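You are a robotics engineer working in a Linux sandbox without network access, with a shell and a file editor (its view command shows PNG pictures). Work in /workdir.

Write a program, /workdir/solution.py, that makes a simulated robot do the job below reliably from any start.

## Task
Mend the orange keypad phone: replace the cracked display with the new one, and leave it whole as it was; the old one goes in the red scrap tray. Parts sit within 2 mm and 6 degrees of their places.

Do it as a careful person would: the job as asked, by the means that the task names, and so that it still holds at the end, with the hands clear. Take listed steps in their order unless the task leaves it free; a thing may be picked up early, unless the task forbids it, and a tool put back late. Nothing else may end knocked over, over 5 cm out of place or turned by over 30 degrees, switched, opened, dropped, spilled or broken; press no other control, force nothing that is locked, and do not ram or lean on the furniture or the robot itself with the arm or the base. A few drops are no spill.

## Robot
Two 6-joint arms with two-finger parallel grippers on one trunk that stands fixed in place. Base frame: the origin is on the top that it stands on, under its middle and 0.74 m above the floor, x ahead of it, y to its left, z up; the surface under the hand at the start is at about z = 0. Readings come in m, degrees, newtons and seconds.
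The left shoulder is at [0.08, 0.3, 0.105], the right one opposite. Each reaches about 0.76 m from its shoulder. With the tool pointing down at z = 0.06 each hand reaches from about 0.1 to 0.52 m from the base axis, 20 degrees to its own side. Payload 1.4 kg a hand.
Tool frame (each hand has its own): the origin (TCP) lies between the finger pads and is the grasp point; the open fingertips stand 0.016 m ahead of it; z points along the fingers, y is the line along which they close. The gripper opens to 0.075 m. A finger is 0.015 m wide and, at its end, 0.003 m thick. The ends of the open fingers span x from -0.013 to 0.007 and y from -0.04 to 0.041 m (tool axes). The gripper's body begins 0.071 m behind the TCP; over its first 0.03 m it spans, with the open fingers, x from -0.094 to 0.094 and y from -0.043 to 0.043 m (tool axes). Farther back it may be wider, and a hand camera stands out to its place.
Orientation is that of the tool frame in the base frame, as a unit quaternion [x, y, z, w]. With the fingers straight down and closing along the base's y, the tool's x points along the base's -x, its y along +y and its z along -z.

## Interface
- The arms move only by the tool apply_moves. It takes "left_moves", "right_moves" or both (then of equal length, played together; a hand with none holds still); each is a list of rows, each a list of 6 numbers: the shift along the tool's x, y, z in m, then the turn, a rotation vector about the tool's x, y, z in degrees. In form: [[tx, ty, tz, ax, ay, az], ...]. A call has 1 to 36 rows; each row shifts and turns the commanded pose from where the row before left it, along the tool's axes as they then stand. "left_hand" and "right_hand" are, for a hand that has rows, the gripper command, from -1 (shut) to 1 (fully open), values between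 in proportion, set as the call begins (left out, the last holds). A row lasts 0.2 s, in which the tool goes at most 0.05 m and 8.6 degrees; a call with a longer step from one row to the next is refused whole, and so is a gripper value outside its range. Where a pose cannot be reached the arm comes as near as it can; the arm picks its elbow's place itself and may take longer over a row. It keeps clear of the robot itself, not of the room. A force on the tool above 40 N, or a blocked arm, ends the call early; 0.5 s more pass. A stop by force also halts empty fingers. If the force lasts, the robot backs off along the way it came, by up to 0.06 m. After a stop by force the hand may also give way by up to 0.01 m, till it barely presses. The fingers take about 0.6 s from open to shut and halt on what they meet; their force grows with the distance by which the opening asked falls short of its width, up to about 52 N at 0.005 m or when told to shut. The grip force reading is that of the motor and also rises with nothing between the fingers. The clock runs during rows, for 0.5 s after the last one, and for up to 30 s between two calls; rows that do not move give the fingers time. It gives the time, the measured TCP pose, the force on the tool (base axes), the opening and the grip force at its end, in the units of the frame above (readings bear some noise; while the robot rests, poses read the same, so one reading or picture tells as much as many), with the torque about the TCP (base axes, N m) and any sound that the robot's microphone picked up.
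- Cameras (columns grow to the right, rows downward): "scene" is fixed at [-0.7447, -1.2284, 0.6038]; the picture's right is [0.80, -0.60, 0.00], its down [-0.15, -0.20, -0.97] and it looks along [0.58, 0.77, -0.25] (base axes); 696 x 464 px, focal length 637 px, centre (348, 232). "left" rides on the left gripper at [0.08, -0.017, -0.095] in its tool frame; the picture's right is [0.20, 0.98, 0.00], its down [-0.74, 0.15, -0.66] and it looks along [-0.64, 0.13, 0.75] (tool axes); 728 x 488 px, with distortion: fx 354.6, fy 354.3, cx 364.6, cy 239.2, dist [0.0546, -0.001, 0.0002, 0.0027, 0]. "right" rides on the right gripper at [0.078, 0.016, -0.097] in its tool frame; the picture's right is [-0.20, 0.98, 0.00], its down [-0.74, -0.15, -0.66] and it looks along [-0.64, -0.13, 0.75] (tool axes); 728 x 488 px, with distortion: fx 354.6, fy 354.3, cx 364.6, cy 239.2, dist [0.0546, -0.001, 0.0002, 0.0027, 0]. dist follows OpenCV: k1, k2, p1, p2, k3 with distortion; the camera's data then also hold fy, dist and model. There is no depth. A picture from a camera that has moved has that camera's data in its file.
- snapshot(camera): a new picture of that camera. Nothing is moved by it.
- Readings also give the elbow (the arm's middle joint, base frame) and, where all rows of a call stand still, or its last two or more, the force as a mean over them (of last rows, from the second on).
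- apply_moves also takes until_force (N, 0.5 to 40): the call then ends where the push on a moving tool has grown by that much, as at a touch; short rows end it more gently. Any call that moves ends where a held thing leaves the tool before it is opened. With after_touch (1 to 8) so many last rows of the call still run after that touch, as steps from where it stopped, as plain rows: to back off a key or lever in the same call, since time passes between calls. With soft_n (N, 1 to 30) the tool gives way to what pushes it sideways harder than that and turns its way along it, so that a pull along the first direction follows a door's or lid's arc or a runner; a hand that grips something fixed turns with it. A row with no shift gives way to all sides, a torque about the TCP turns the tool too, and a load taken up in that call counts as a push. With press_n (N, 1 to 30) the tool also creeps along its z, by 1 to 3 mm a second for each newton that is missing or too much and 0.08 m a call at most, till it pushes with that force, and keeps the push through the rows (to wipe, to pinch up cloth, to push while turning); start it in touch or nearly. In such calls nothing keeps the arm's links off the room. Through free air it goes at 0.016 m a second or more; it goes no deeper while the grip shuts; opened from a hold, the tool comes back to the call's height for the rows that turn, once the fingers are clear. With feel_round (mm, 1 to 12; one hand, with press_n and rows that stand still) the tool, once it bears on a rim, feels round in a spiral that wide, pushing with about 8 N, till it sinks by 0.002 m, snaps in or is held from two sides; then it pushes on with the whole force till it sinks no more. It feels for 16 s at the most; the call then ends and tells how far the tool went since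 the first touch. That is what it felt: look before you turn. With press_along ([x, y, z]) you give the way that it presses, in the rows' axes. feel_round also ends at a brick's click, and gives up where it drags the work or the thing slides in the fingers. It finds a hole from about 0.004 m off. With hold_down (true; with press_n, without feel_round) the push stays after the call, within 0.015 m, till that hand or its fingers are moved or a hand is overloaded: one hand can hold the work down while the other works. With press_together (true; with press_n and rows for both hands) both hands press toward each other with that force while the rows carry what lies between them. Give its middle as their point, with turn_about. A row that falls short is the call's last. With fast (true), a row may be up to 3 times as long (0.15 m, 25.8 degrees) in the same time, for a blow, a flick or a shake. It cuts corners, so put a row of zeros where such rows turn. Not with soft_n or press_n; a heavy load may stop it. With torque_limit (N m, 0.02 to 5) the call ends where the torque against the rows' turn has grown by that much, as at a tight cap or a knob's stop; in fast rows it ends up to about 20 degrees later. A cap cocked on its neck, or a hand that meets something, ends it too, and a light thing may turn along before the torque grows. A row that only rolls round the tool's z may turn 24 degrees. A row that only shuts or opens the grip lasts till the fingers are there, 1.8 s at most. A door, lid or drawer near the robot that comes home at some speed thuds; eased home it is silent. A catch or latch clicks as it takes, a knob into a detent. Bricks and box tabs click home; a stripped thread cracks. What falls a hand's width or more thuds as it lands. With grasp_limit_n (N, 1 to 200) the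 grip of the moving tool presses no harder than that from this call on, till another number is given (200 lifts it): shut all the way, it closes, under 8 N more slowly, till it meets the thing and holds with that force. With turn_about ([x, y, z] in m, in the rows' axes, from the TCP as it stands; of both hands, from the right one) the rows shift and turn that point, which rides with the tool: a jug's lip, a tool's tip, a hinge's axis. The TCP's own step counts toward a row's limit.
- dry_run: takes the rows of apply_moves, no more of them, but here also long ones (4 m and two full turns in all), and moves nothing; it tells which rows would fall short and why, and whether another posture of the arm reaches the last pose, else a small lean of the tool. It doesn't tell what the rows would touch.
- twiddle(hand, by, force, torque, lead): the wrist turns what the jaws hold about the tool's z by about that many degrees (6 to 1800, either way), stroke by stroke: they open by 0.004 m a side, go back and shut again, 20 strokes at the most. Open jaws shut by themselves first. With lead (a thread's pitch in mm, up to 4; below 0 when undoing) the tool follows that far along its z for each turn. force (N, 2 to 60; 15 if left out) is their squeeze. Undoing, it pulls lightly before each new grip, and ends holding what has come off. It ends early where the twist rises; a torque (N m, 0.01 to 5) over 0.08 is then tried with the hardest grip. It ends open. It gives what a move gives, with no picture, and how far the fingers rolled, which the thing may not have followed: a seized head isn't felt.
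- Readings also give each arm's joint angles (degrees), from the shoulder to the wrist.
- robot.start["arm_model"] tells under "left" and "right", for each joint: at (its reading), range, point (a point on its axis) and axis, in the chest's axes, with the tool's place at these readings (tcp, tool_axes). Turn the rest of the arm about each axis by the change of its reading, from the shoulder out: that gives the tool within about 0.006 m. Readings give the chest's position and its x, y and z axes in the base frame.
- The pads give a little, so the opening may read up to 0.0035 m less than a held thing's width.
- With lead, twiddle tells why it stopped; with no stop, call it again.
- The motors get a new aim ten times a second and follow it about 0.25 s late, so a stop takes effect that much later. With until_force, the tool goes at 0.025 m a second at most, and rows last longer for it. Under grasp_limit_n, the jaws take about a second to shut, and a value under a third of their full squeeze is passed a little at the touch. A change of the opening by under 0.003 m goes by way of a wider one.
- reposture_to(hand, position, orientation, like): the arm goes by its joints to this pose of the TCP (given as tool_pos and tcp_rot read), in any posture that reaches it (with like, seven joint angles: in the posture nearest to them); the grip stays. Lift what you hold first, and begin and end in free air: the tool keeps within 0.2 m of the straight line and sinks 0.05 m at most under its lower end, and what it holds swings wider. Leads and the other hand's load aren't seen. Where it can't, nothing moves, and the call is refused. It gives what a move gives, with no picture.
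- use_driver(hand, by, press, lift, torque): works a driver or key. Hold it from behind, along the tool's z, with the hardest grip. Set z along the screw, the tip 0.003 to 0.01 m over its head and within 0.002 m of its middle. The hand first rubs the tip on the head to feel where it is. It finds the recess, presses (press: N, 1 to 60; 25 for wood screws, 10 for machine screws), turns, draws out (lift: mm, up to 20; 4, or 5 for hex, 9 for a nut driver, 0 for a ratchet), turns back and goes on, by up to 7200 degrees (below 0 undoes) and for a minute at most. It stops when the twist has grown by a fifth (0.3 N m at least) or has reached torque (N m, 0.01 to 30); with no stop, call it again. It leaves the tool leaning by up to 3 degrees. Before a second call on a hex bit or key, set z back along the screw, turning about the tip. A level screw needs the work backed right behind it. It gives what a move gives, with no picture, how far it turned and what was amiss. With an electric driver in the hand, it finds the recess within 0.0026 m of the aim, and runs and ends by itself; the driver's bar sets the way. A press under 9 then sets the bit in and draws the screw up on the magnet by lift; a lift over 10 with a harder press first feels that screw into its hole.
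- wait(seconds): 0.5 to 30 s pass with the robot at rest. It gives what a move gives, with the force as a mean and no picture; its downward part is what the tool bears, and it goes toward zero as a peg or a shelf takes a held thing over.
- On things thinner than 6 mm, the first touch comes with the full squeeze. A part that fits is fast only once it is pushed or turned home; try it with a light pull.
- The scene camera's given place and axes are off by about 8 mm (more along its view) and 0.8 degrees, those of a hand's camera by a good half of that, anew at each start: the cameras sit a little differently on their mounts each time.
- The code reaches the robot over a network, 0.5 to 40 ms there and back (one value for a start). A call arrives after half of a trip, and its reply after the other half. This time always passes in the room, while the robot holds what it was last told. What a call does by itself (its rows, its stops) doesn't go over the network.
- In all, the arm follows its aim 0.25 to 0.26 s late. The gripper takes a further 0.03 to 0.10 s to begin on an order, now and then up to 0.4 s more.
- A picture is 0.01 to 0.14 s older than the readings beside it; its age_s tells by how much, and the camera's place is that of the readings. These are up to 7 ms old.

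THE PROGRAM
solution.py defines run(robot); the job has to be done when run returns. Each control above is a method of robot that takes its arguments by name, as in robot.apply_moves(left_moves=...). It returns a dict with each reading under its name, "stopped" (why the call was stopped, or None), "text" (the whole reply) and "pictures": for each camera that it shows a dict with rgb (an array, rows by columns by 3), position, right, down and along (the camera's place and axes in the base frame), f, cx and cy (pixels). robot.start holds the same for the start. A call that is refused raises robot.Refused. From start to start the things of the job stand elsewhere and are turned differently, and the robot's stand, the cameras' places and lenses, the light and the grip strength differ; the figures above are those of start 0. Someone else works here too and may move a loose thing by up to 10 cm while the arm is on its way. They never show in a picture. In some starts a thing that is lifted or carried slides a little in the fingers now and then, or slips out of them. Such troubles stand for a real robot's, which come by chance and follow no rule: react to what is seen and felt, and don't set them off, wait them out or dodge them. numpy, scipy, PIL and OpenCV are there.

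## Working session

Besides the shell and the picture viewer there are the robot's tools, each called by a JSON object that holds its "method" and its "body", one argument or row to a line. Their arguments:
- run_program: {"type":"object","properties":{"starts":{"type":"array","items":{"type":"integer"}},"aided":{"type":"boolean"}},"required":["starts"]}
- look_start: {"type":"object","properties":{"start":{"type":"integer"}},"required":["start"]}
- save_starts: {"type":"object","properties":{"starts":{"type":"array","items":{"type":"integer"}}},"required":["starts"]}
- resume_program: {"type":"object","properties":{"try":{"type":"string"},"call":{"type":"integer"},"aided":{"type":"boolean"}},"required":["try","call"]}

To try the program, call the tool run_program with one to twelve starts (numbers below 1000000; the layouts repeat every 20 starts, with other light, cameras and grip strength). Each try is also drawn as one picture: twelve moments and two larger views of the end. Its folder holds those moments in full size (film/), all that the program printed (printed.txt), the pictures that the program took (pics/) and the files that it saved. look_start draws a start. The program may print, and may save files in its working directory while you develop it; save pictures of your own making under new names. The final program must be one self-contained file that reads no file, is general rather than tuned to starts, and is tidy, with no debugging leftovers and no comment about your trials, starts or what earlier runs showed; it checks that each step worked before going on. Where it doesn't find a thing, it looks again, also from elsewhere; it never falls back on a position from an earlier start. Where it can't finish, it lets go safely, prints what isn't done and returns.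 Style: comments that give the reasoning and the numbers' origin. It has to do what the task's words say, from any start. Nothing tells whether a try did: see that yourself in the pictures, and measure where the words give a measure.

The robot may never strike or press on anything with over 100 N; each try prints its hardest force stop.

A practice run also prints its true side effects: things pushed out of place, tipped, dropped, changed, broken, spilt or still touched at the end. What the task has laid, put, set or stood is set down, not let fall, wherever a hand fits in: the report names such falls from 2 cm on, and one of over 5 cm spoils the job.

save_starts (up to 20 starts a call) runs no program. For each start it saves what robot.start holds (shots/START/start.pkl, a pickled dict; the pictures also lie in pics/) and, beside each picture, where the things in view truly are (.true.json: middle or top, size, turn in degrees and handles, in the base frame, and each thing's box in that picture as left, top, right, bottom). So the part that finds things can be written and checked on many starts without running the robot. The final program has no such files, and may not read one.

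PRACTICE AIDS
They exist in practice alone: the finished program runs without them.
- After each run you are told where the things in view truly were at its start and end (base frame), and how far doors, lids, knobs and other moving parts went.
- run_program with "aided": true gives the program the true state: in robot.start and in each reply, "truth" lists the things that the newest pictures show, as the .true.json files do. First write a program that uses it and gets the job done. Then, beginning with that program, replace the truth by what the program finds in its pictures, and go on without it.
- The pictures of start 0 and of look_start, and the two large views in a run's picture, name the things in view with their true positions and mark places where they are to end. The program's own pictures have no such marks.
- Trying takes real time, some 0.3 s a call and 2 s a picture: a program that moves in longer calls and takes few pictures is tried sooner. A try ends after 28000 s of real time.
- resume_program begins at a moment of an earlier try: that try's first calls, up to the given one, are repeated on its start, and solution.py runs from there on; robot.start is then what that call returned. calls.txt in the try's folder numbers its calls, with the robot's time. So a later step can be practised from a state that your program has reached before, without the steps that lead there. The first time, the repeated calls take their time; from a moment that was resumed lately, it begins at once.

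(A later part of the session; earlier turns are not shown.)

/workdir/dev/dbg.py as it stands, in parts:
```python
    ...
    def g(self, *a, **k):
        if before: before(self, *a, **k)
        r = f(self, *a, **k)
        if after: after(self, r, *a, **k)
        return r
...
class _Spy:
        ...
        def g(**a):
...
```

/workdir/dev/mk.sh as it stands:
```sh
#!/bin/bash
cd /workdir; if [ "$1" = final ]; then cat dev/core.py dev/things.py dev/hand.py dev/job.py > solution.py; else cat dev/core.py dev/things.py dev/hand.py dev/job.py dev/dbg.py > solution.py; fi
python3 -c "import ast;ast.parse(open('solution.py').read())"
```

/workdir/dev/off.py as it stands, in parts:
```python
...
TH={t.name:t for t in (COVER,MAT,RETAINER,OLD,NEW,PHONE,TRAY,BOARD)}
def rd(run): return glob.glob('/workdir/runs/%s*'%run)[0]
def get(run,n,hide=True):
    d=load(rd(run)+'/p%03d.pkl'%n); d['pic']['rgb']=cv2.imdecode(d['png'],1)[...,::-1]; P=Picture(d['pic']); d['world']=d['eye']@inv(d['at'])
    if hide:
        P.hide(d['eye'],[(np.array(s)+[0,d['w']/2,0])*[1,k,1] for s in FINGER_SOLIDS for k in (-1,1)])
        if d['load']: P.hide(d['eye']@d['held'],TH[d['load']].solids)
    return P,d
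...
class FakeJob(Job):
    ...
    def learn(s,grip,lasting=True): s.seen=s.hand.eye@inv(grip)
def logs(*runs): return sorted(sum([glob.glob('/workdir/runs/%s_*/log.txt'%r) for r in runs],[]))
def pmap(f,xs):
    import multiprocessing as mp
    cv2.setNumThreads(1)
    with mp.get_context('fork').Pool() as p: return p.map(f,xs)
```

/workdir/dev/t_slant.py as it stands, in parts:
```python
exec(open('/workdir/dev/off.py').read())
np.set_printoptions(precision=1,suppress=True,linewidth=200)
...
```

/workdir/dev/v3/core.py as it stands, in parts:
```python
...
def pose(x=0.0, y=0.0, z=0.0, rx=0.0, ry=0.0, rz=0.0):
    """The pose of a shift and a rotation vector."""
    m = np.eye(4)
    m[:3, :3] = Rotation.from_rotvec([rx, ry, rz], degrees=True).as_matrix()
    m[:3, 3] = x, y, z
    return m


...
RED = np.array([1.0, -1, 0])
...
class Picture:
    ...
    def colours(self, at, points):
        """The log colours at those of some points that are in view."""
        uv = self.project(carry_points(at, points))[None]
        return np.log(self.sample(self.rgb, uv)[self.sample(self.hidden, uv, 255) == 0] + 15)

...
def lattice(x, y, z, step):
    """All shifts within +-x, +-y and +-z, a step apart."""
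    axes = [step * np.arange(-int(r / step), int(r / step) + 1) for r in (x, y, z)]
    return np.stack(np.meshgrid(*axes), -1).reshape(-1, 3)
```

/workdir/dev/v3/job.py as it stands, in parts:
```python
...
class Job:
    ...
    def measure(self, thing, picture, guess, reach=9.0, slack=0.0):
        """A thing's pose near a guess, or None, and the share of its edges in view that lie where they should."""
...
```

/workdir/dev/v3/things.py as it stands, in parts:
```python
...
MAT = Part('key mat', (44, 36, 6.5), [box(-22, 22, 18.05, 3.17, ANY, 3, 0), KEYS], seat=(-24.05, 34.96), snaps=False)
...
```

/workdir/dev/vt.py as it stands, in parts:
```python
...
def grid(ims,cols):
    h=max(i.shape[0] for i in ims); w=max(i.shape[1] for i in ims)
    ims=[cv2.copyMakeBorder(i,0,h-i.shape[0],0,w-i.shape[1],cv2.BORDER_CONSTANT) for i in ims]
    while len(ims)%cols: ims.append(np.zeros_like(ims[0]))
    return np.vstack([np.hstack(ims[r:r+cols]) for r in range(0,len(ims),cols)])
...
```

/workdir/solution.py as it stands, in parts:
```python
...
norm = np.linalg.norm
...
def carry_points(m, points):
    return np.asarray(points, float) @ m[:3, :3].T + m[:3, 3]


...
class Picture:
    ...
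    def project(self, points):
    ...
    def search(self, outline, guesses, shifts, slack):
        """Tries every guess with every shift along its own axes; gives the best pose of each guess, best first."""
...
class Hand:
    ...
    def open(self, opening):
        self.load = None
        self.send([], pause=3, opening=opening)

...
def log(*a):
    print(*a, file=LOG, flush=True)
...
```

{"method": "run_program", "body": {
  "starts": [5,7,9,11,13,14,16,18]
}}

```text
start 5: the program ran to its end; ended at 1064 s after 750 calls; force stops 0; side effects: none; picture: runs/036_start5/film.png
truly, at the start (base frame, m): new display middle [0.128, 0.148, 0.016], turned -103.0 degrees; white key mat middle [0.184, 0.238, 0.038], turned -90.0 degrees; orange front cover middle [0.208, 0.238, 0.036], turned -90.0 degrees; cracked display middle [0.232, 0.238, 0.036], turned -90.0 degrees; scrap tray top [0.278, 0.088, 0.004], turned -90.0 degrees; stripped grey chassis middle [0.223, -0.302, 0.027], turned -90.0 degrees; keypad phone leaflet middle [0.451, 0.35, 0.133], turned -89.0 degrees; phone rebuild leaflet middle [0.477, -0.302, 0.133], turned -90.0 degrees; silver shield cover middle [0.279, -0.171, 0.013], turned -90.0 degrees; round gold buzzer motor middle [0.209, -0.177, 0.016], turned -90.0 degrees; beige parts board middle [0.208, 0.398, 0.007], turned -90.0 degrees; white parts board middle [0.223, -0.137, 0.007], turned -90.0 degrees; square camera module middle [0.209, -0.129, 0.018], turned -90.0 degrees; black ringer speaker middle [0.163, -0.159, 0.016], turned -90.0 degrees; grey parts board middle [0.223, -0.467, 0.009], turned -90.0 degrees; teal logic board middle [0.263, -0.091, 0.016], turned -90.0 degrees
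truly, at the end (base frame, m): new display middle [0.236, 0.238, 0.037], turned 0.0 degrees; white key mat middle [0.244, 0.355, 0.018], turned -91.0 degrees; green keypad phone body middle [0.208, 0.238, 0.031], turned -90.0 degrees; steel display retainer middle [0.237, 0.36, 0.023], turned -147.0 degrees; orange front cover middle [0.189, 0.453, 0.011], turned -90.0 degrees; cracked display middle [0.279, 0.087, 0.006], turned -90.0 degrees; scrap tray top [0.278, 0.088, 0.004], turned -90.0 degrees; stripped grey chassis middle [0.223, -0.302, 0.027], turned -90.0 degrees; phone rebuild leaflet middle [0.477, -0.302, 0.133], turned -90.0 degrees; silver shield cover middle [0.279, -0.171, 0.013], turned -90.0 degrees; black spares board middle [0.128, 0.148, 0.007], turned -103.0 degrees; round gold buzzer motor middle [0.209, -0.177, 0.016], turned -90.0 degrees; red scrap tray middle [0.278, 0.088, 0.01], turned -90.0 degrees; beige parts board middle [0.208, 0.398, 0.007], turned -90.0 degrees; white parts board middle [0.223, -0.137, 0.007], turned -90.0 degrees; square camera module middle [0.209, -0.129, 0.018], turned -90.0 degrees
the retainer slipped out of the fingers; trying again
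cannot find the retainer; trying again
cannot find the retainer; trying again
the retainer is no longer between the fingers; trying again
cannot find the retainer; trying again
the fingers do not get down beside the retainer; trying again
the retainer is no longer between the fingers; trying again
the retainer is no longer between the fingers; trying again
Not done: retainer to the parts board, new display to the orange phone, retainer to the orange phone, key mat to the orange phone, front cover to the orange phone

start 7: the program ran to its end; ended at 320 s after 264 calls; force stops 0; side effects: none; picture: runs/036_start7/film.png
truly, at the start (base frame, m): new display middle [0.198, 0.114, 0.016], turned -94.0 degrees; white key mat middle [0.284, 0.238, 0.038], turned -90.0 degrees; green keypad phone body middle [0.308, 0.238, 0.031], turned -90.0 degrees; orange front cover middle [0.308, 0.238, 0.036], turned -90.0 degrees; cracked display middle [0.332, 0.238, 0.036], turned -90.0 degrees; scrap tray top [0.378, 0.088, 0.004], turned -90.0 degrees; stripped grey chassis middle [0.323, -0.302, 0.027], turned -90.0 degrees; keypad phone leaflet middle [0.551, 0.3, 0.133], turned -94.0 degrees; silver shield cover middle [0.379, -0.171, 0.013], turned -90.0 degrees; beige parts board middle [0.308, 0.398, 0.007], turned -90.0 degrees; phone rebuild leaflet middle [0.577, -0.302, 0.133], turned -90.0 degrees; white parts board middle [0.323, -0.137, 0.007], turned -90.0 degrees; grey parts board middle [0.323, -0.467, 0.009], turned -90.0 degrees; red scrap tray middle [0.378, 0.088, 0.01], turned -90.0 degrees; green port board middle [0.263, -0.095, 0.016], turned -90.0 degrees; black spares board middle [0.198, 0.114, 0.007], turned -94.0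 degrees
truly, at the end (base frame, m): new display middle [0.332, 0.238, 0.036], turned -90.0 degrees; white key mat middle [0.284, 0.238, 0.038], turned -90.0 degrees; green keypad phone body middle [0.308, 0.238, 0.031], turned -90.0 degrees; steel display retainer middle [0.329, 0.238, 0.037], turned -90.0 degrees; orange front cover middle [0.308, 0.238, 0.036], turned -90.0 degrees; cracked display middle [0.379, 0.086, 0.006], turned -90.0 degrees; scrap tray top [0.378, 0.088, 0.004], turned -90.0 degrees; stripped grey chassis middle [0.323, -0.302, 0.027], turned -90.0 degrees; silver shield cover middle [0.379, -0.171, 0.013], turned -90.0 degrees; phone rebuild leaflet middle [0.577, -0.302, 0.133], turned -90.0 degrees; beige parts board middle [0.308, 0.398, 0.007], turned -90.0 degrees; black spares board middle [0.198, 0.114, 0.007], turned -94.0 degrees; red scrap tray middle [0.378, 0.088, 0.01], turned -90.0 degrees; white parts board middle [0.323, -0.137, 0.007], turned -90.0 degrees; grey parts board middle [0.323, -0.467, 0.009], turned -90.0 degrees; keypad phone leaflet middle [0.551, 0.3, 0.133], turned -94.0 degrees
the retainer slipped out of the fingers; trying again
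Done: the phone has its new display, and the cracked one lies in the scrap tray.

start 9: the program ran to its end; ended at 317 s after 268 calls; force stops 0; side effects: none; picture: runs/036_start9/film.png
truly, at the start (base frame, m): new display middle [0.262, 0.059, 0.016], turned -115.0 degrees; white key mat middle [0.284, 0.238, 0.038], turned -90.0 degrees; green keypad phone body middle [0.308, 0.238, 0.031], turned -90.0 degrees; orange front cover middle [0.308, 0.238, 0.036], turned -90.0 degrees; cracked display middle [0.332, 0.238, 0.036], turned -90.0 degrees; scrap tray top [0.378, 0.088, 0.004], turned -90.0 degrees; stripped grey chassis middle [0.323, -0.302, 0.027], turned -90.0 degrees; keypad phone leaflet middle [0.56, 0.252, 0.133], turned -94.0 degrees; silver shield cover middle [0.379, -0.171, 0.013], turned -90.0 degrees; phone rebuild leaflet middle [0.577, -0.302, 0.133], turned -90.0 degrees; beige parts board middle [0.308, 0.398, 0.007], turned -90.0 degrees; white parts board middle [0.323, -0.137, 0.007], turned -90.0 degrees; grey parts board middle [0.323, -0.467, 0.009], turned -90.0 degrees; teal logic board middle [0.363, -0.091, 0.016], turned -90.0 degrees; red scrap tray middle [0.378, 0.088, 0.01], turned -90.0 degrees; blue earphone socket middle [0.309, -0.081, 0.017], turned -90.0 degrees
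truly, at the end (base frame, m): new display middle [0.332, 0.238, 0.036], turned -90.0 degrees; white key mat middle [0.284, 0.238, 0.038], turned -90.0 degrees; green keypad phone body middle [0.308, 0.238, 0.031], turned -90.0 degrees; steel display retainer middle [0.329, 0.238, 0.037], turned -90.0 degrees; orange front cover middle [0.308, 0.238, 0.036], turned -90.0 degrees; cracked display middle [0.379, 0.087, 0.006], turned -90.0 degrees; scrap tray top [0.378, 0.088, 0.004], turned -90.0 degrees; stripped grey chassis middle [0.323, -0.302, 0.027], turned -90.0 degrees; silver shield cover middle [0.379, -0.171, 0.013], turned -90.0 degrees; phone rebuild leaflet middle [0.577, -0.302, 0.133], turned -90.0 degrees; beige parts board middle [0.308, 0.398, 0.007], turned -90.0 degrees; red scrap tray middle [0.378, 0.088, 0.01], turned -90.0 degrees; white parts board middle [0.323, -0.137, 0.007], turned -90.0 degrees; black spares board middle [0.262, 0.059, 0.007], turned -115.0 degrees; grey parts board middle [0.323, -0.467, 0.009], turned -90.0 degrees; teal logic board middle [0.363, -0.091, 0.016], turned -90.0 degrees
the new display slipped out of the fingers; trying again
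Done: the phone has its new display, and the cracked one lies in the scrap tray.

start 11: the program ran to its end; ended at 909 s after 576 calls; force stops 0; side effects: none; picture: runs/036_start11/film.png
truly, at the start (base frame, m): new display middle [0.207, -0.012, 0.016], turned -80.0 degrees; white key mat middle [0.234, 0.188, 0.038], turned -90.0 degrees; green keypad phone body middle [0.258, 0.188, 0.031], turned -90.0 degrees; orange front cover middle [0.258, 0.188, 0.036], turned -90.0 degrees; cracked display middle [0.282, 0.188, 0.036], turned -90.0 degrees; scrap tray top [0.328, 0.038, 0.004], turned -90.0 degrees; phone rebuild leaflet middle [0.527, -0.352, 0.133], turned -90.0 degrees; stripped grey chassis middle [0.273, -0.352, 0.027], turned -90.0 degrees; beige parts board middle [0.258, 0.348, 0.007], turned -90.0 degrees; teal logic board middle [0.313, -0.141, 0.016], turned -90.0 degrees; white parts board middle [0.273, -0.187, 0.007], turned -90.0 degrees; keypad phone leaflet middle [0.521, 0.091, 0.133], turned -94.0 degrees; blue earphone socket middle [0.259, -0.131, 0.017], turned -90.0 degrees; green port board middle [0.213, -0.145, 0.016], turned -90.0 degrees; grey parts board middle [0.273, -0.517, 0.009], turned -90.0 degrees; red scrap tray middle [0.328, 0.038, 0.01], turned -90.0 degrees
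truly, at the end (base frame, m): new display middle [0.282, 0.188, 0.036], turned -90.0 degrees; white key mat middle [0.27, 0.273, 0.01], turned 87.0 degrees; green keypad phone body middle [0.258, 0.188, 0.031], turned -90.0 degrees; steel display retainer middle [0.279, 0.188, 0.037], turned -90.0 degrees; orange front cover middle [0.241, 0.403, 0.011], turned -90.0 degrees; cracked display middle [0.33, 0.039, 0.006], turned -90.0 degrees; scrap tray top [0.328, 0.038, 0.004], turned -90.0 degrees; black spares board middle [0.207, -0.012, 0.007], turned -80.0 degrees; phone rebuild leaflet middle [0.527, -0.352, 0.133], turned -90.0 degrees; silver shield cover middle [0.329, -0.221, 0.013], turned -90.0 degrees; green port board middle [0.213, -0.145, 0.016], turned -90.0 degrees; stripped grey chassis middle [0.273, -0.352, 0.027], turned -90.0 degrees; blue earphone socket middle [0.259, -0.131, 0.017], turned -90.0 degrees; round gold buzzer motor middle [0.259, -0.227, 0.016], turned -90.0 degrees; teal logic board middle [0.313, -0.141, 0.016], turned -90.0 degrees; square camera module middle [0.259, -0.179, 0.018], turned -90.0 degrees
the key mat slipped out of the fingers; trying again
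cannot find the key mat; trying again
cannot find the key mat; trying again
cannot find the key mat; trying again
cannot find the key mat; trying again
cannot find the key mat; trying again
cannot find the key mat; trying again
cannot find the key mat; trying again
Not done: key mat to the orange phone, front cover to the orange phone

start 13: the program ran to its end; ended at 1000 s after 649 calls; force stops 0; side effects: none; picture: runs/036_start13/film.png
truly, at the start (base frame, m): new display middle [0.201, 0.046, 0.016], turned -85.0 degrees; white key mat middle [0.234, 0.188, 0.038], turned -90.0 degrees; green keypad phone body middle [0.258, 0.188, 0.031], turned -90.0 degrees; orange front cover middle [0.258, 0.188, 0.036], turned -90.0 degrees; cracked display middle [0.282, 0.188, 0.036], turned -90.0 degrees; scrap tray top [0.328, 0.038, 0.004], turned -90.0 degrees; keypad phone leaflet middle [0.511, 0.254, 0.133], turned -89.0 degrees; phone rebuild leaflet middle [0.527, -0.352, 0.133], turned -90.0 degrees; silver shield cover middle [0.329, -0.221, 0.013], turned -90.0 degrees; stripped grey chassis middle [0.273, -0.352, 0.027], turned -90.0 degrees; beige parts board middle [0.258, 0.348, 0.007], turned -90.0 degrees; round gold buzzer motor middle [0.259, -0.227, 0.016], turned -90.0 degrees; white parts board middle [0.273, -0.187, 0.007], turned -90.0 degrees; grey parts board middle [0.273, -0.517, 0.009], turned -90.0 degrees; red scrap tray middle [0.328, 0.038, 0.01], turned -90.0 degrees; black spares board middle [0.201, 0.046, 0.007], turned -85.0 degrees
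truly, at the end (base frame, m): new display middle [0.282, 0.188, 0.036], turned -90.0 degrees; white key mat middle [0.296, 0.298, 0.024], turned -89.0 degrees; green keypad phone body middle [0.258, 0.188, 0.031], turned -90.0 degrees; steel display retainer middle [0.279, 0.188, 0.037], turned -90.0 degrees; orange front cover middle [0.238, 0.407, 0.011], turned -88.0 degrees; cracked display middle [0.328, 0.039, 0.006], turned -90.0 degrees; scrap tray top [0.328, 0.038, 0.004], turned -90.0 degrees; phone rebuild leaflet middle [0.527, -0.352, 0.133], turned -90.0 degrees; silver shield cover middle [0.329, -0.221, 0.013], turned -90.0 degrees; black spares board middle [0.201, 0.046, 0.007], turned -85.0 degrees; stripped grey chassis middle [0.273, -0.352, 0.027], turned -90.0 degrees; green port board middle [0.213, -0.145, 0.016], turned -90.0 degrees; blue earphone socket middle [0.259, -0.131, 0.017], turned -90.0 degrees; round gold buzzer motor middle [0.259, -0.227, 0.016], turned -90.0 degrees; teal logic board middle [0.313, -0.141, 0.016], turned -90.0 degrees; white parts board middle [0.273, -0.187, 0.007], turned -90.0 degrees
the retainer slipped out of the fingers; trying again
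cannot find the key mat; trying again
cannot find the key mat; trying again
cannot find the key mat; trying again
cannot find the key mat; trying again
cannot find the key mat; trying again
cannot find the key mat; trying again
cannot find the key mat; trying again
Not done: key mat to the orange phone, front cover to the orange phone

start 14: the program ran to its end; ended at 1064 s after 663 calls; force stops 0; side effects: none; picture: runs/036_start14/film.png
truly, at the start (base frame, m): new display middle [0.255, 0.128, 0.016], turned -73.0 degrees; white key mat middle [0.284, 0.288, 0.038], turned -90.0 degrees; green keypad phone body middle [0.308, 0.288, 0.031], turned -90.0 degrees; steel display retainer middle [0.329, 0.288, 0.037], turned -90.0 degrees; orange front cover middle [0.308, 0.288, 0.036], turned -90.0 degrees; cracked display middle [0.332, 0.288, 0.036], turned -90.0 degrees; scrap tray top [0.378, 0.138, 0.004], turned -90.0 degrees; stripped grey chassis middle [0.323, -0.252, 0.027], turned -90.0 degrees; phone rebuild leaflet middle [0.577, -0.252, 0.133], turned -90.0 degrees; grey parts board middle [0.323, -0.417, 0.009], turned -90.0 degrees; keypad phone leaflet middle [0.588, 0.349, 0.133], turned -98.0 degrees; red scrap tray middle [0.378, 0.138, 0.01], turned -90.0 degrees; beige parts board middle [0.308, 0.448, 0.007], turned -90.0 degrees; silver shield cover middle [0.379, -0.121, 0.013], turned -90.0 degrees; round gold buzzer motor middle [0.309, -0.127, 0.016], turned -90.0 degrees; slim black battery middle [0.247, -0.417, 0.017], turned 0.0 degrees
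truly, at the end (base frame, m): new display middle [0.332, 0.288, 0.036], turned -90.0 degrees; white key mat middle [0.276, 0.323, 0.024], turned -159.0 degrees; green keypad phone body middle [0.308, 0.288, 0.031], turned -90.0 degrees; steel display retainer middle [0.329, 0.288, 0.037], turned -90.0 degrees; orange front cover middle [0.29, 0.503, 0.011], turned -90.0 degrees; cracked display middle [0.379, 0.138, 0.006], turned -90.0 degrees; scrap tray top [0.378, 0.138, 0.004], turned -90.0 degrees; stripped grey chassis middle [0.323, -0.252, 0.027], turned -90.0 degrees; green port board middle [0.263, -0.045, 0.016], turned -90.0 degrees; black ringer speaker middle [0.263, -0.109, 0.016], turned -90.0 degrees; phone rebuild leaflet middle [0.577, -0.252, 0.133], turned -90.0 degrees; grey parts board middle [0.323, -0.417, 0.009], turned -90.0 degrees; blue earphone socket middle [0.309, -0.031, 0.017], turned -90.0 degrees; square camera module middle [0.309, -0.079, 0.018], turned -90.0 degrees; round gold buzzer motor middle [0.309, -0.127, 0.016], turned -90.0 degrees; silver shield cover middle [0.379, -0.121, 0.013], turned -90.0 degrees
the key mat slipped out of the fingers; trying again
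cannot find the key mat; trying again
cannot find the key mat; trying again
cannot find the key mat; trying again
cannot find the key mat; trying again
cannot find the key mat; trying again
cannot find the key mat; trying again
cannot find the key mat; trying again
Not done: key mat to the orange phone, front cover to the orange phone

start 16: the program ran to its end; ended at 389 s after 351 calls; force stops 0; side effects: none; picture: runs/036_start16/film.png
truly, at the start (base frame, m): new display middle [0.149, 0.057, 0.016], turned -120.0 degrees; white key mat middle [0.234, 0.188, 0.038], turned -90.0 degrees; green keypad phone body middle [0.258, 0.188, 0.031], turned -90.0 degrees; orange front cover middle [0.258, 0.188, 0.036], turned -90.0 degrees; cracked display middle [0.282, 0.188, 0.036], turned -90.0 degrees; scrap tray top [0.328, 0.038, 0.004], turned -90.0 degrees; phone rebuild leaflet middle [0.527, -0.352, 0.133], turned -90.0 degrees; silver shield cover middle [0.329, -0.221, 0.013], turned -90.0 degrees; stripped grey chassis middle [0.273, -0.352, 0.027], turned -90.0 degrees; beige parts board middle [0.258, 0.348, 0.007], turned -90.0 degrees; white parts board middle [0.273, -0.187, 0.007], turned -90.0 degrees; keypad phone leaflet middle [0.568, 0.12, 0.133], turned -91.0 degrees; grey parts board middle [0.273, -0.517, 0.009], turned -90.0 degrees; red scrap tray middle [0.328, 0.038, 0.01], turned -90.0 degrees; black spares board middle [0.149, 0.057, 0.007], turned -120.0 degrees
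truly, at the end (base frame, m): new display middle [0.282, 0.188, 0.036], turned -90.0 degrees; white key mat middle [0.293, 0.305, 0.018], turned -90.0 degrees; green keypad phone body middle [0.258, 0.188, 0.031], turned -90.0 degrees; steel display retainer middle [0.288, 0.25, 0.01], turned 66.0 degrees; orange front cover middle [0.24, 0.404, 0.011], turned -90.0 degrees; cracked display middle [0.329, 0.038, 0.006], turned -90.0 degrees; scrap tray top [0.328, 0.038, 0.004], turned -90.0 degrees; phone rebuild leaflet middle [0.527, -0.352, 0.133], turned -90.0 degrees; beige parts board middle [0.258, 0.348, 0.007], turned -90.0 degrees; silver shield cover middle [0.329, -0.221, 0.013], turned -90.0 degrees; stripped grey chassis middle [0.273, -0.352, 0.027], turned -90.0 degrees; white parts board middle [0.273, -0.187, 0.007], turned -90.0 degrees; red scrap tray middle [0.328, 0.038, 0.01], turned -90.0 degrees; black spares board middle [0.149, 0.057, 0.007], turned -120.0 degrees; grey parts board middle [0.273, -0.517, 0.009], turned -90.0 degrees; keypad phone leaflet middle [0.568, 0.12, 0.133], turned -91.0 degrees
the retainer slipped out of the fingers; trying again
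the retainer is no longer between the fingers; trying again
the retainer is no longer between the fingers; trying again
the retainer is no longer between the fingers; trying again
the retainer is no longer between the fingers; trying again
the retainer is no longer between the fingers; trying again
the retainer is no longer between the fingers; trying again
the retainer is no longer between the fingers; trying again
Not done: retainer to the parts board, new display to the orange phone, retainer to the orange phone, key mat to the orange phone, front cover to the orange phone

start 18: the program ran to its end; ended at 310 s after 258 calls; force stops 0; side effects: none; picture: runs/036_start18/film.png
truly, at the start (base frame, m): new display middle [0.188, 0.247, 0.016], turned -98.0 degrees; white key mat middle [0.284, 0.338, 0.038], turned -90.0 degrees; green keypad phone body middle [0.308, 0.338, 0.031], turned -90.0 degrees; steel display retainer middle [0.329, 0.338, 0.037], turned -90.0 degrees; orange front cover middle [0.308, 0.338, 0.036], turned -90.0 degrees; cracked display middle [0.332, 0.338, 0.036], turned -90.0 degrees; scrap tray top [0.363, 0.241, 0.004], turned -179.0 degrees; red scrap tray middle [0.363, 0.241, 0.01], turned -179.0 degrees; keypad phone leaflet middle [0.552, 0.306, 0.133], turned -94.0 degrees; stripped grey chassis middle [0.323, -0.202, 0.027], turned -90.0 degrees; grey parts board middle [0.323, -0.367, 0.009], turned -90.0 degrees; slim black battery middle [0.247, -0.367, 0.017], turned 0.0 degrees; phone rebuild leaflet middle [0.577, -0.202, 0.133], turned -90.0 degrees; black spares board middle [0.188, 0.247, 0.007], turned -98.0 degrees; beige parts board middle [0.308, 0.498, 0.007], turned -90.0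 degrees; silver shield cover middle [0.379, -0.071, 0.013], turned -90.0 degrees
truly, at the end (base frame, m): new display middle [0.332, 0.338, 0.036], turned -90.0 degrees; white key mat middle [0.284, 0.338, 0.038], turned -90.0 degrees; green keypad phone body middle [0.308, 0.338, 0.031], turned -90.0 degrees; steel display retainer middle [0.329, 0.338, 0.037], turned -90.0 degrees; orange front cover middle [0.308, 0.338, 0.036], turned -90.0 degrees; cracked display middle [0.367, 0.242, 0.006], turned -90.0 degrees; scrap tray top [0.363, 0.241, 0.004], turned -179.0 degrees; stripped grey chassis middle [0.323, -0.202, 0.027], turned -90.0 degrees; grey parts board middle [0.323, -0.367, 0.009], turned -90.0 degrees; red scrap tray middle [0.363, 0.241, 0.01], turned -179.0 degrees; black spares board middle [0.188, 0.247, 0.007], turned -98.0 degrees; beige parts board middle [0.308, 0.498, 0.007], turned -90.0 degrees; slim black battery middle [0.247, -0.367, 0.017], turned 0.0 degrees; phone rebuild leaflet middle [0.577, -0.202, 0.133], turned -90.0 degrees; keypad phone leaflet middle [0.552, 0.306, 0.133], turned -94.0 degrees; silver shield cover middle [0.379, -0.071, 0.013], turned -90.0 degrees
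the front cover slipped out of the fingers; trying again
Done: the phone has its new display, and the cracked one lies in the scrap tray.
```

```bash
cd /workdir; dev/mk.sh; python3 - <<'E'
exec(open('/workdir/dev/off.py').read())
ims=[]
for s,name,xyz in ((5,'retainer',(237,360,23)),(16,'retainer',(288,250,10)),(11,'key mat',(270,273,10)),(13,'key mat',(296,298,24)),(14,'key mat',(276,323,24))):
    run='036_start%d'%s; L=open(rd(run)+'/log.txt').read(); n0=int(re.search(r'DROP.*?  p(\d+) ',L,re.S)[1]); print(s,re.search('DROP.*',L)[0])
    ph={5:(208,238),16:(258,188),11:(258,188),13:(258,188),14:(308,288)}[s]; best=[]
    N=len(glob.glob(rd(run)+'/p*.pkl'))
    for n in range(n0 if s!=13 else n0+10,min(n0+45,N)):
        P,d=get(run,n); p=carry_points(d['world']@d['where']['orange phone'],np.array(xyz)-[*ph,0]); uv=P.project(p)
        if 90<uv[0]<640 and 80<uv[1]<420 and not P.hidden[int(uv[1]),int(uv[0])]: best.append((norm(p),n,uv))
    best.sort(key=lambda b:b[0]); _,n,uv=best[0]; P,d=get(run,n)
    im=cv2.getRectSubPix(P.rgb.astype(np.uint8)[...,::-1].copy(),(220,200),tuple(map(float,uv))); im=cv2.resize(im,None,fx=2,fy=2); cv2.putText(im,'%d p%d'%(s,n),(4,16),0,0.6,(0,255,255),2); ims.append(im)
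cv2.imwrite('v/m.jpg',grid(ims,3))
E
```

```text
5 DROP retainer [ 19.9 125.8  46.7   0.1   0.3   1.2]
16 DROP retainer [24.5 20.1 48.3 -0.2 -0.   0.4]
11 DROP key mat [12.1 68.7 47.4 -0.8 -0.3  0.1]
13 DROP retainer [36.7 73.6 46.6  0.7 -0.2  0.8]
14 DROP key mat [-8.2 37.1 47.9  1.  -0.  -0.5]
```

View /workdir/v/m.jpg

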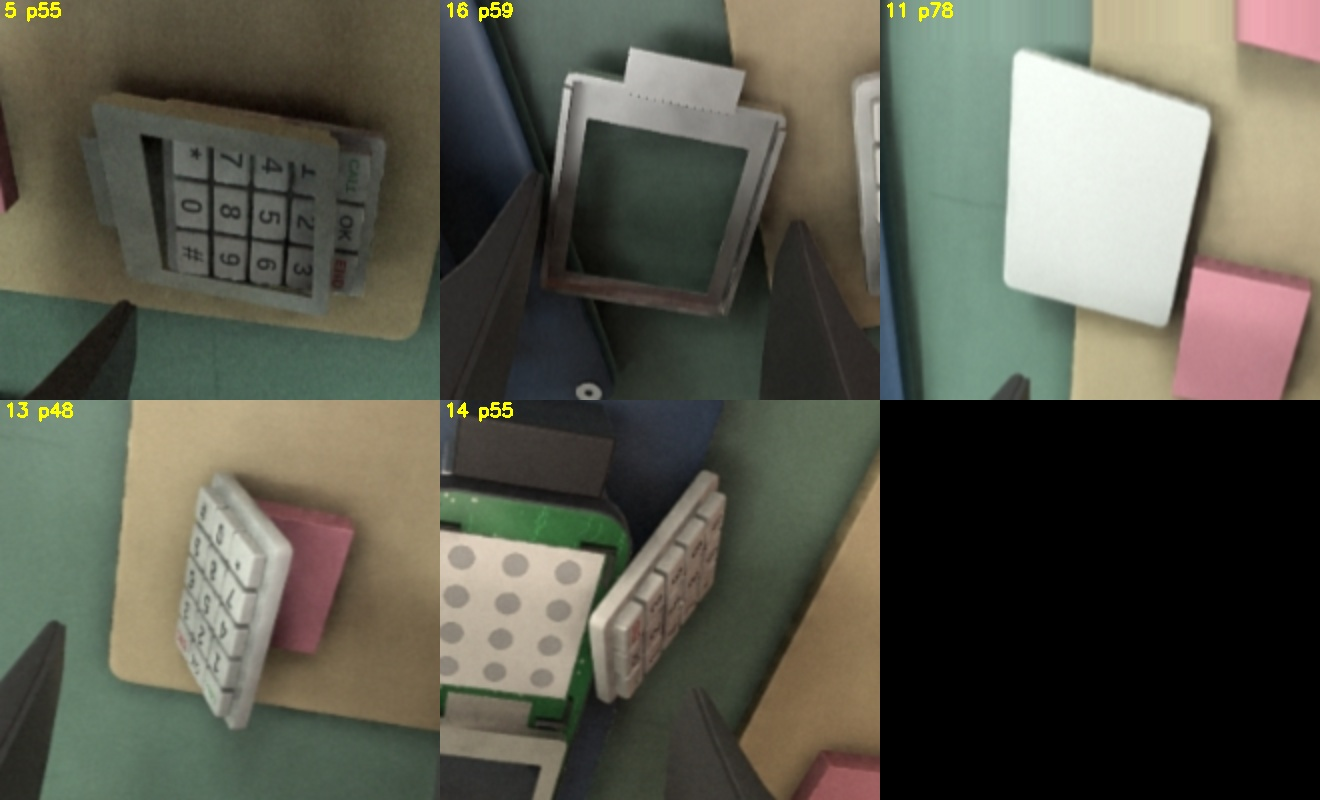

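```bash
cd /workdir; cat > /tmp/c.py <<'E'
exec(open('/workdir/dev/off.py').read())
np.set_printoptions(precision=2,suppress=True,linewidth=200)
jobs=[]
for f in logs('030','031','035'):
    run=f.split('/')[3]
    if run in ('030_start1012','031_start1012','031_start2112','031_start1502'): continue
    L=open(f).read().split('\n')
    for i,l in enumerate(L):
        m=re.match(r'  p(\d+) measure (key mat|retainer|front cover|new display|cracked display) (\S+)/.*\] \[(.*)\] hand',l)
        if m and L[i-1].startswith(('bring','let_go')) and (m[2] in ('key mat','retainer') or run[:3]=='035'): jobs.append((run,int(m[1]),m[2],m[4]))
def tint(P,at):
    key=lattice(2,4,0,0.5)
    e,c=[P.colours(at,key+[15.83,y,6.29]) for y in (-10.87,10.87)]
    return (e@RED).mean()-(c@RED).mean()
def one(j):
    P,d=get(j[0],j[1]); J=FakeJob(d); J.ready=False; t=TH[j[2]]; g=d['where']['orange phone']@pose(*np.array(j[3].split(),float))
    if t is MAT: return j[2],tint(P,d['world']@g),tint(P,d['world']@g@pose(rz=180))
    return j[2],J.measure(t,P,g,reach=6)[1],J.measure(t,P,g@pose(rz=180),reach=6)[1]
R=pmap(one,jobs)
for n in TH:
    v=np.array([r[1:] for r in R if r[0]==n])
    if len(v): print(n,len(v),'fwd low',np.sort(v[:,0])[:4],'rev high',np.sort(v[:,1])[-4:],'min diff',np.sort(v[:,0]-v[:,1])[:6])
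E
time timeout 570 python3 /tmp/c.py
```

```text
front cover 48 fwd low [0.86 0.9  0.91 0.91] rev high [0.6  0.6  0.62 0.62] min diff [0.3  0.32 0.34 0.35 0.36 0.36]
key mat 129 fwd low [0.12 0.12 0.12 0.12] rev high [0.01 0.01 0.01 0.01] min diff [0.11 0.11 0.12 0.12 0.12 0.12]
retainer 128 fwd low [0.91 0.91 0.94 0.94] rev high [0.84 0.84 0.85 0.88] min diff [0.1  0.12 0.13 0.14 0.15 0.15]
cracked display 24 fwd low [0.88 0.88 0.88 0.88] rev high [0.69 0.69 0.69 0.7 ] min diff [0.18 0.2  0.2  0.2  0.21 0.21]
new display 23 fwd low [0.93 0.97 0.97 0.98] rev high [0.7  0.71 0.72 0.75] min diff [0.25 0.27 0.28 0.3  0.31 0.31]
real	0m30.710s
user	0m49.947s
sys	0m8.996s
```

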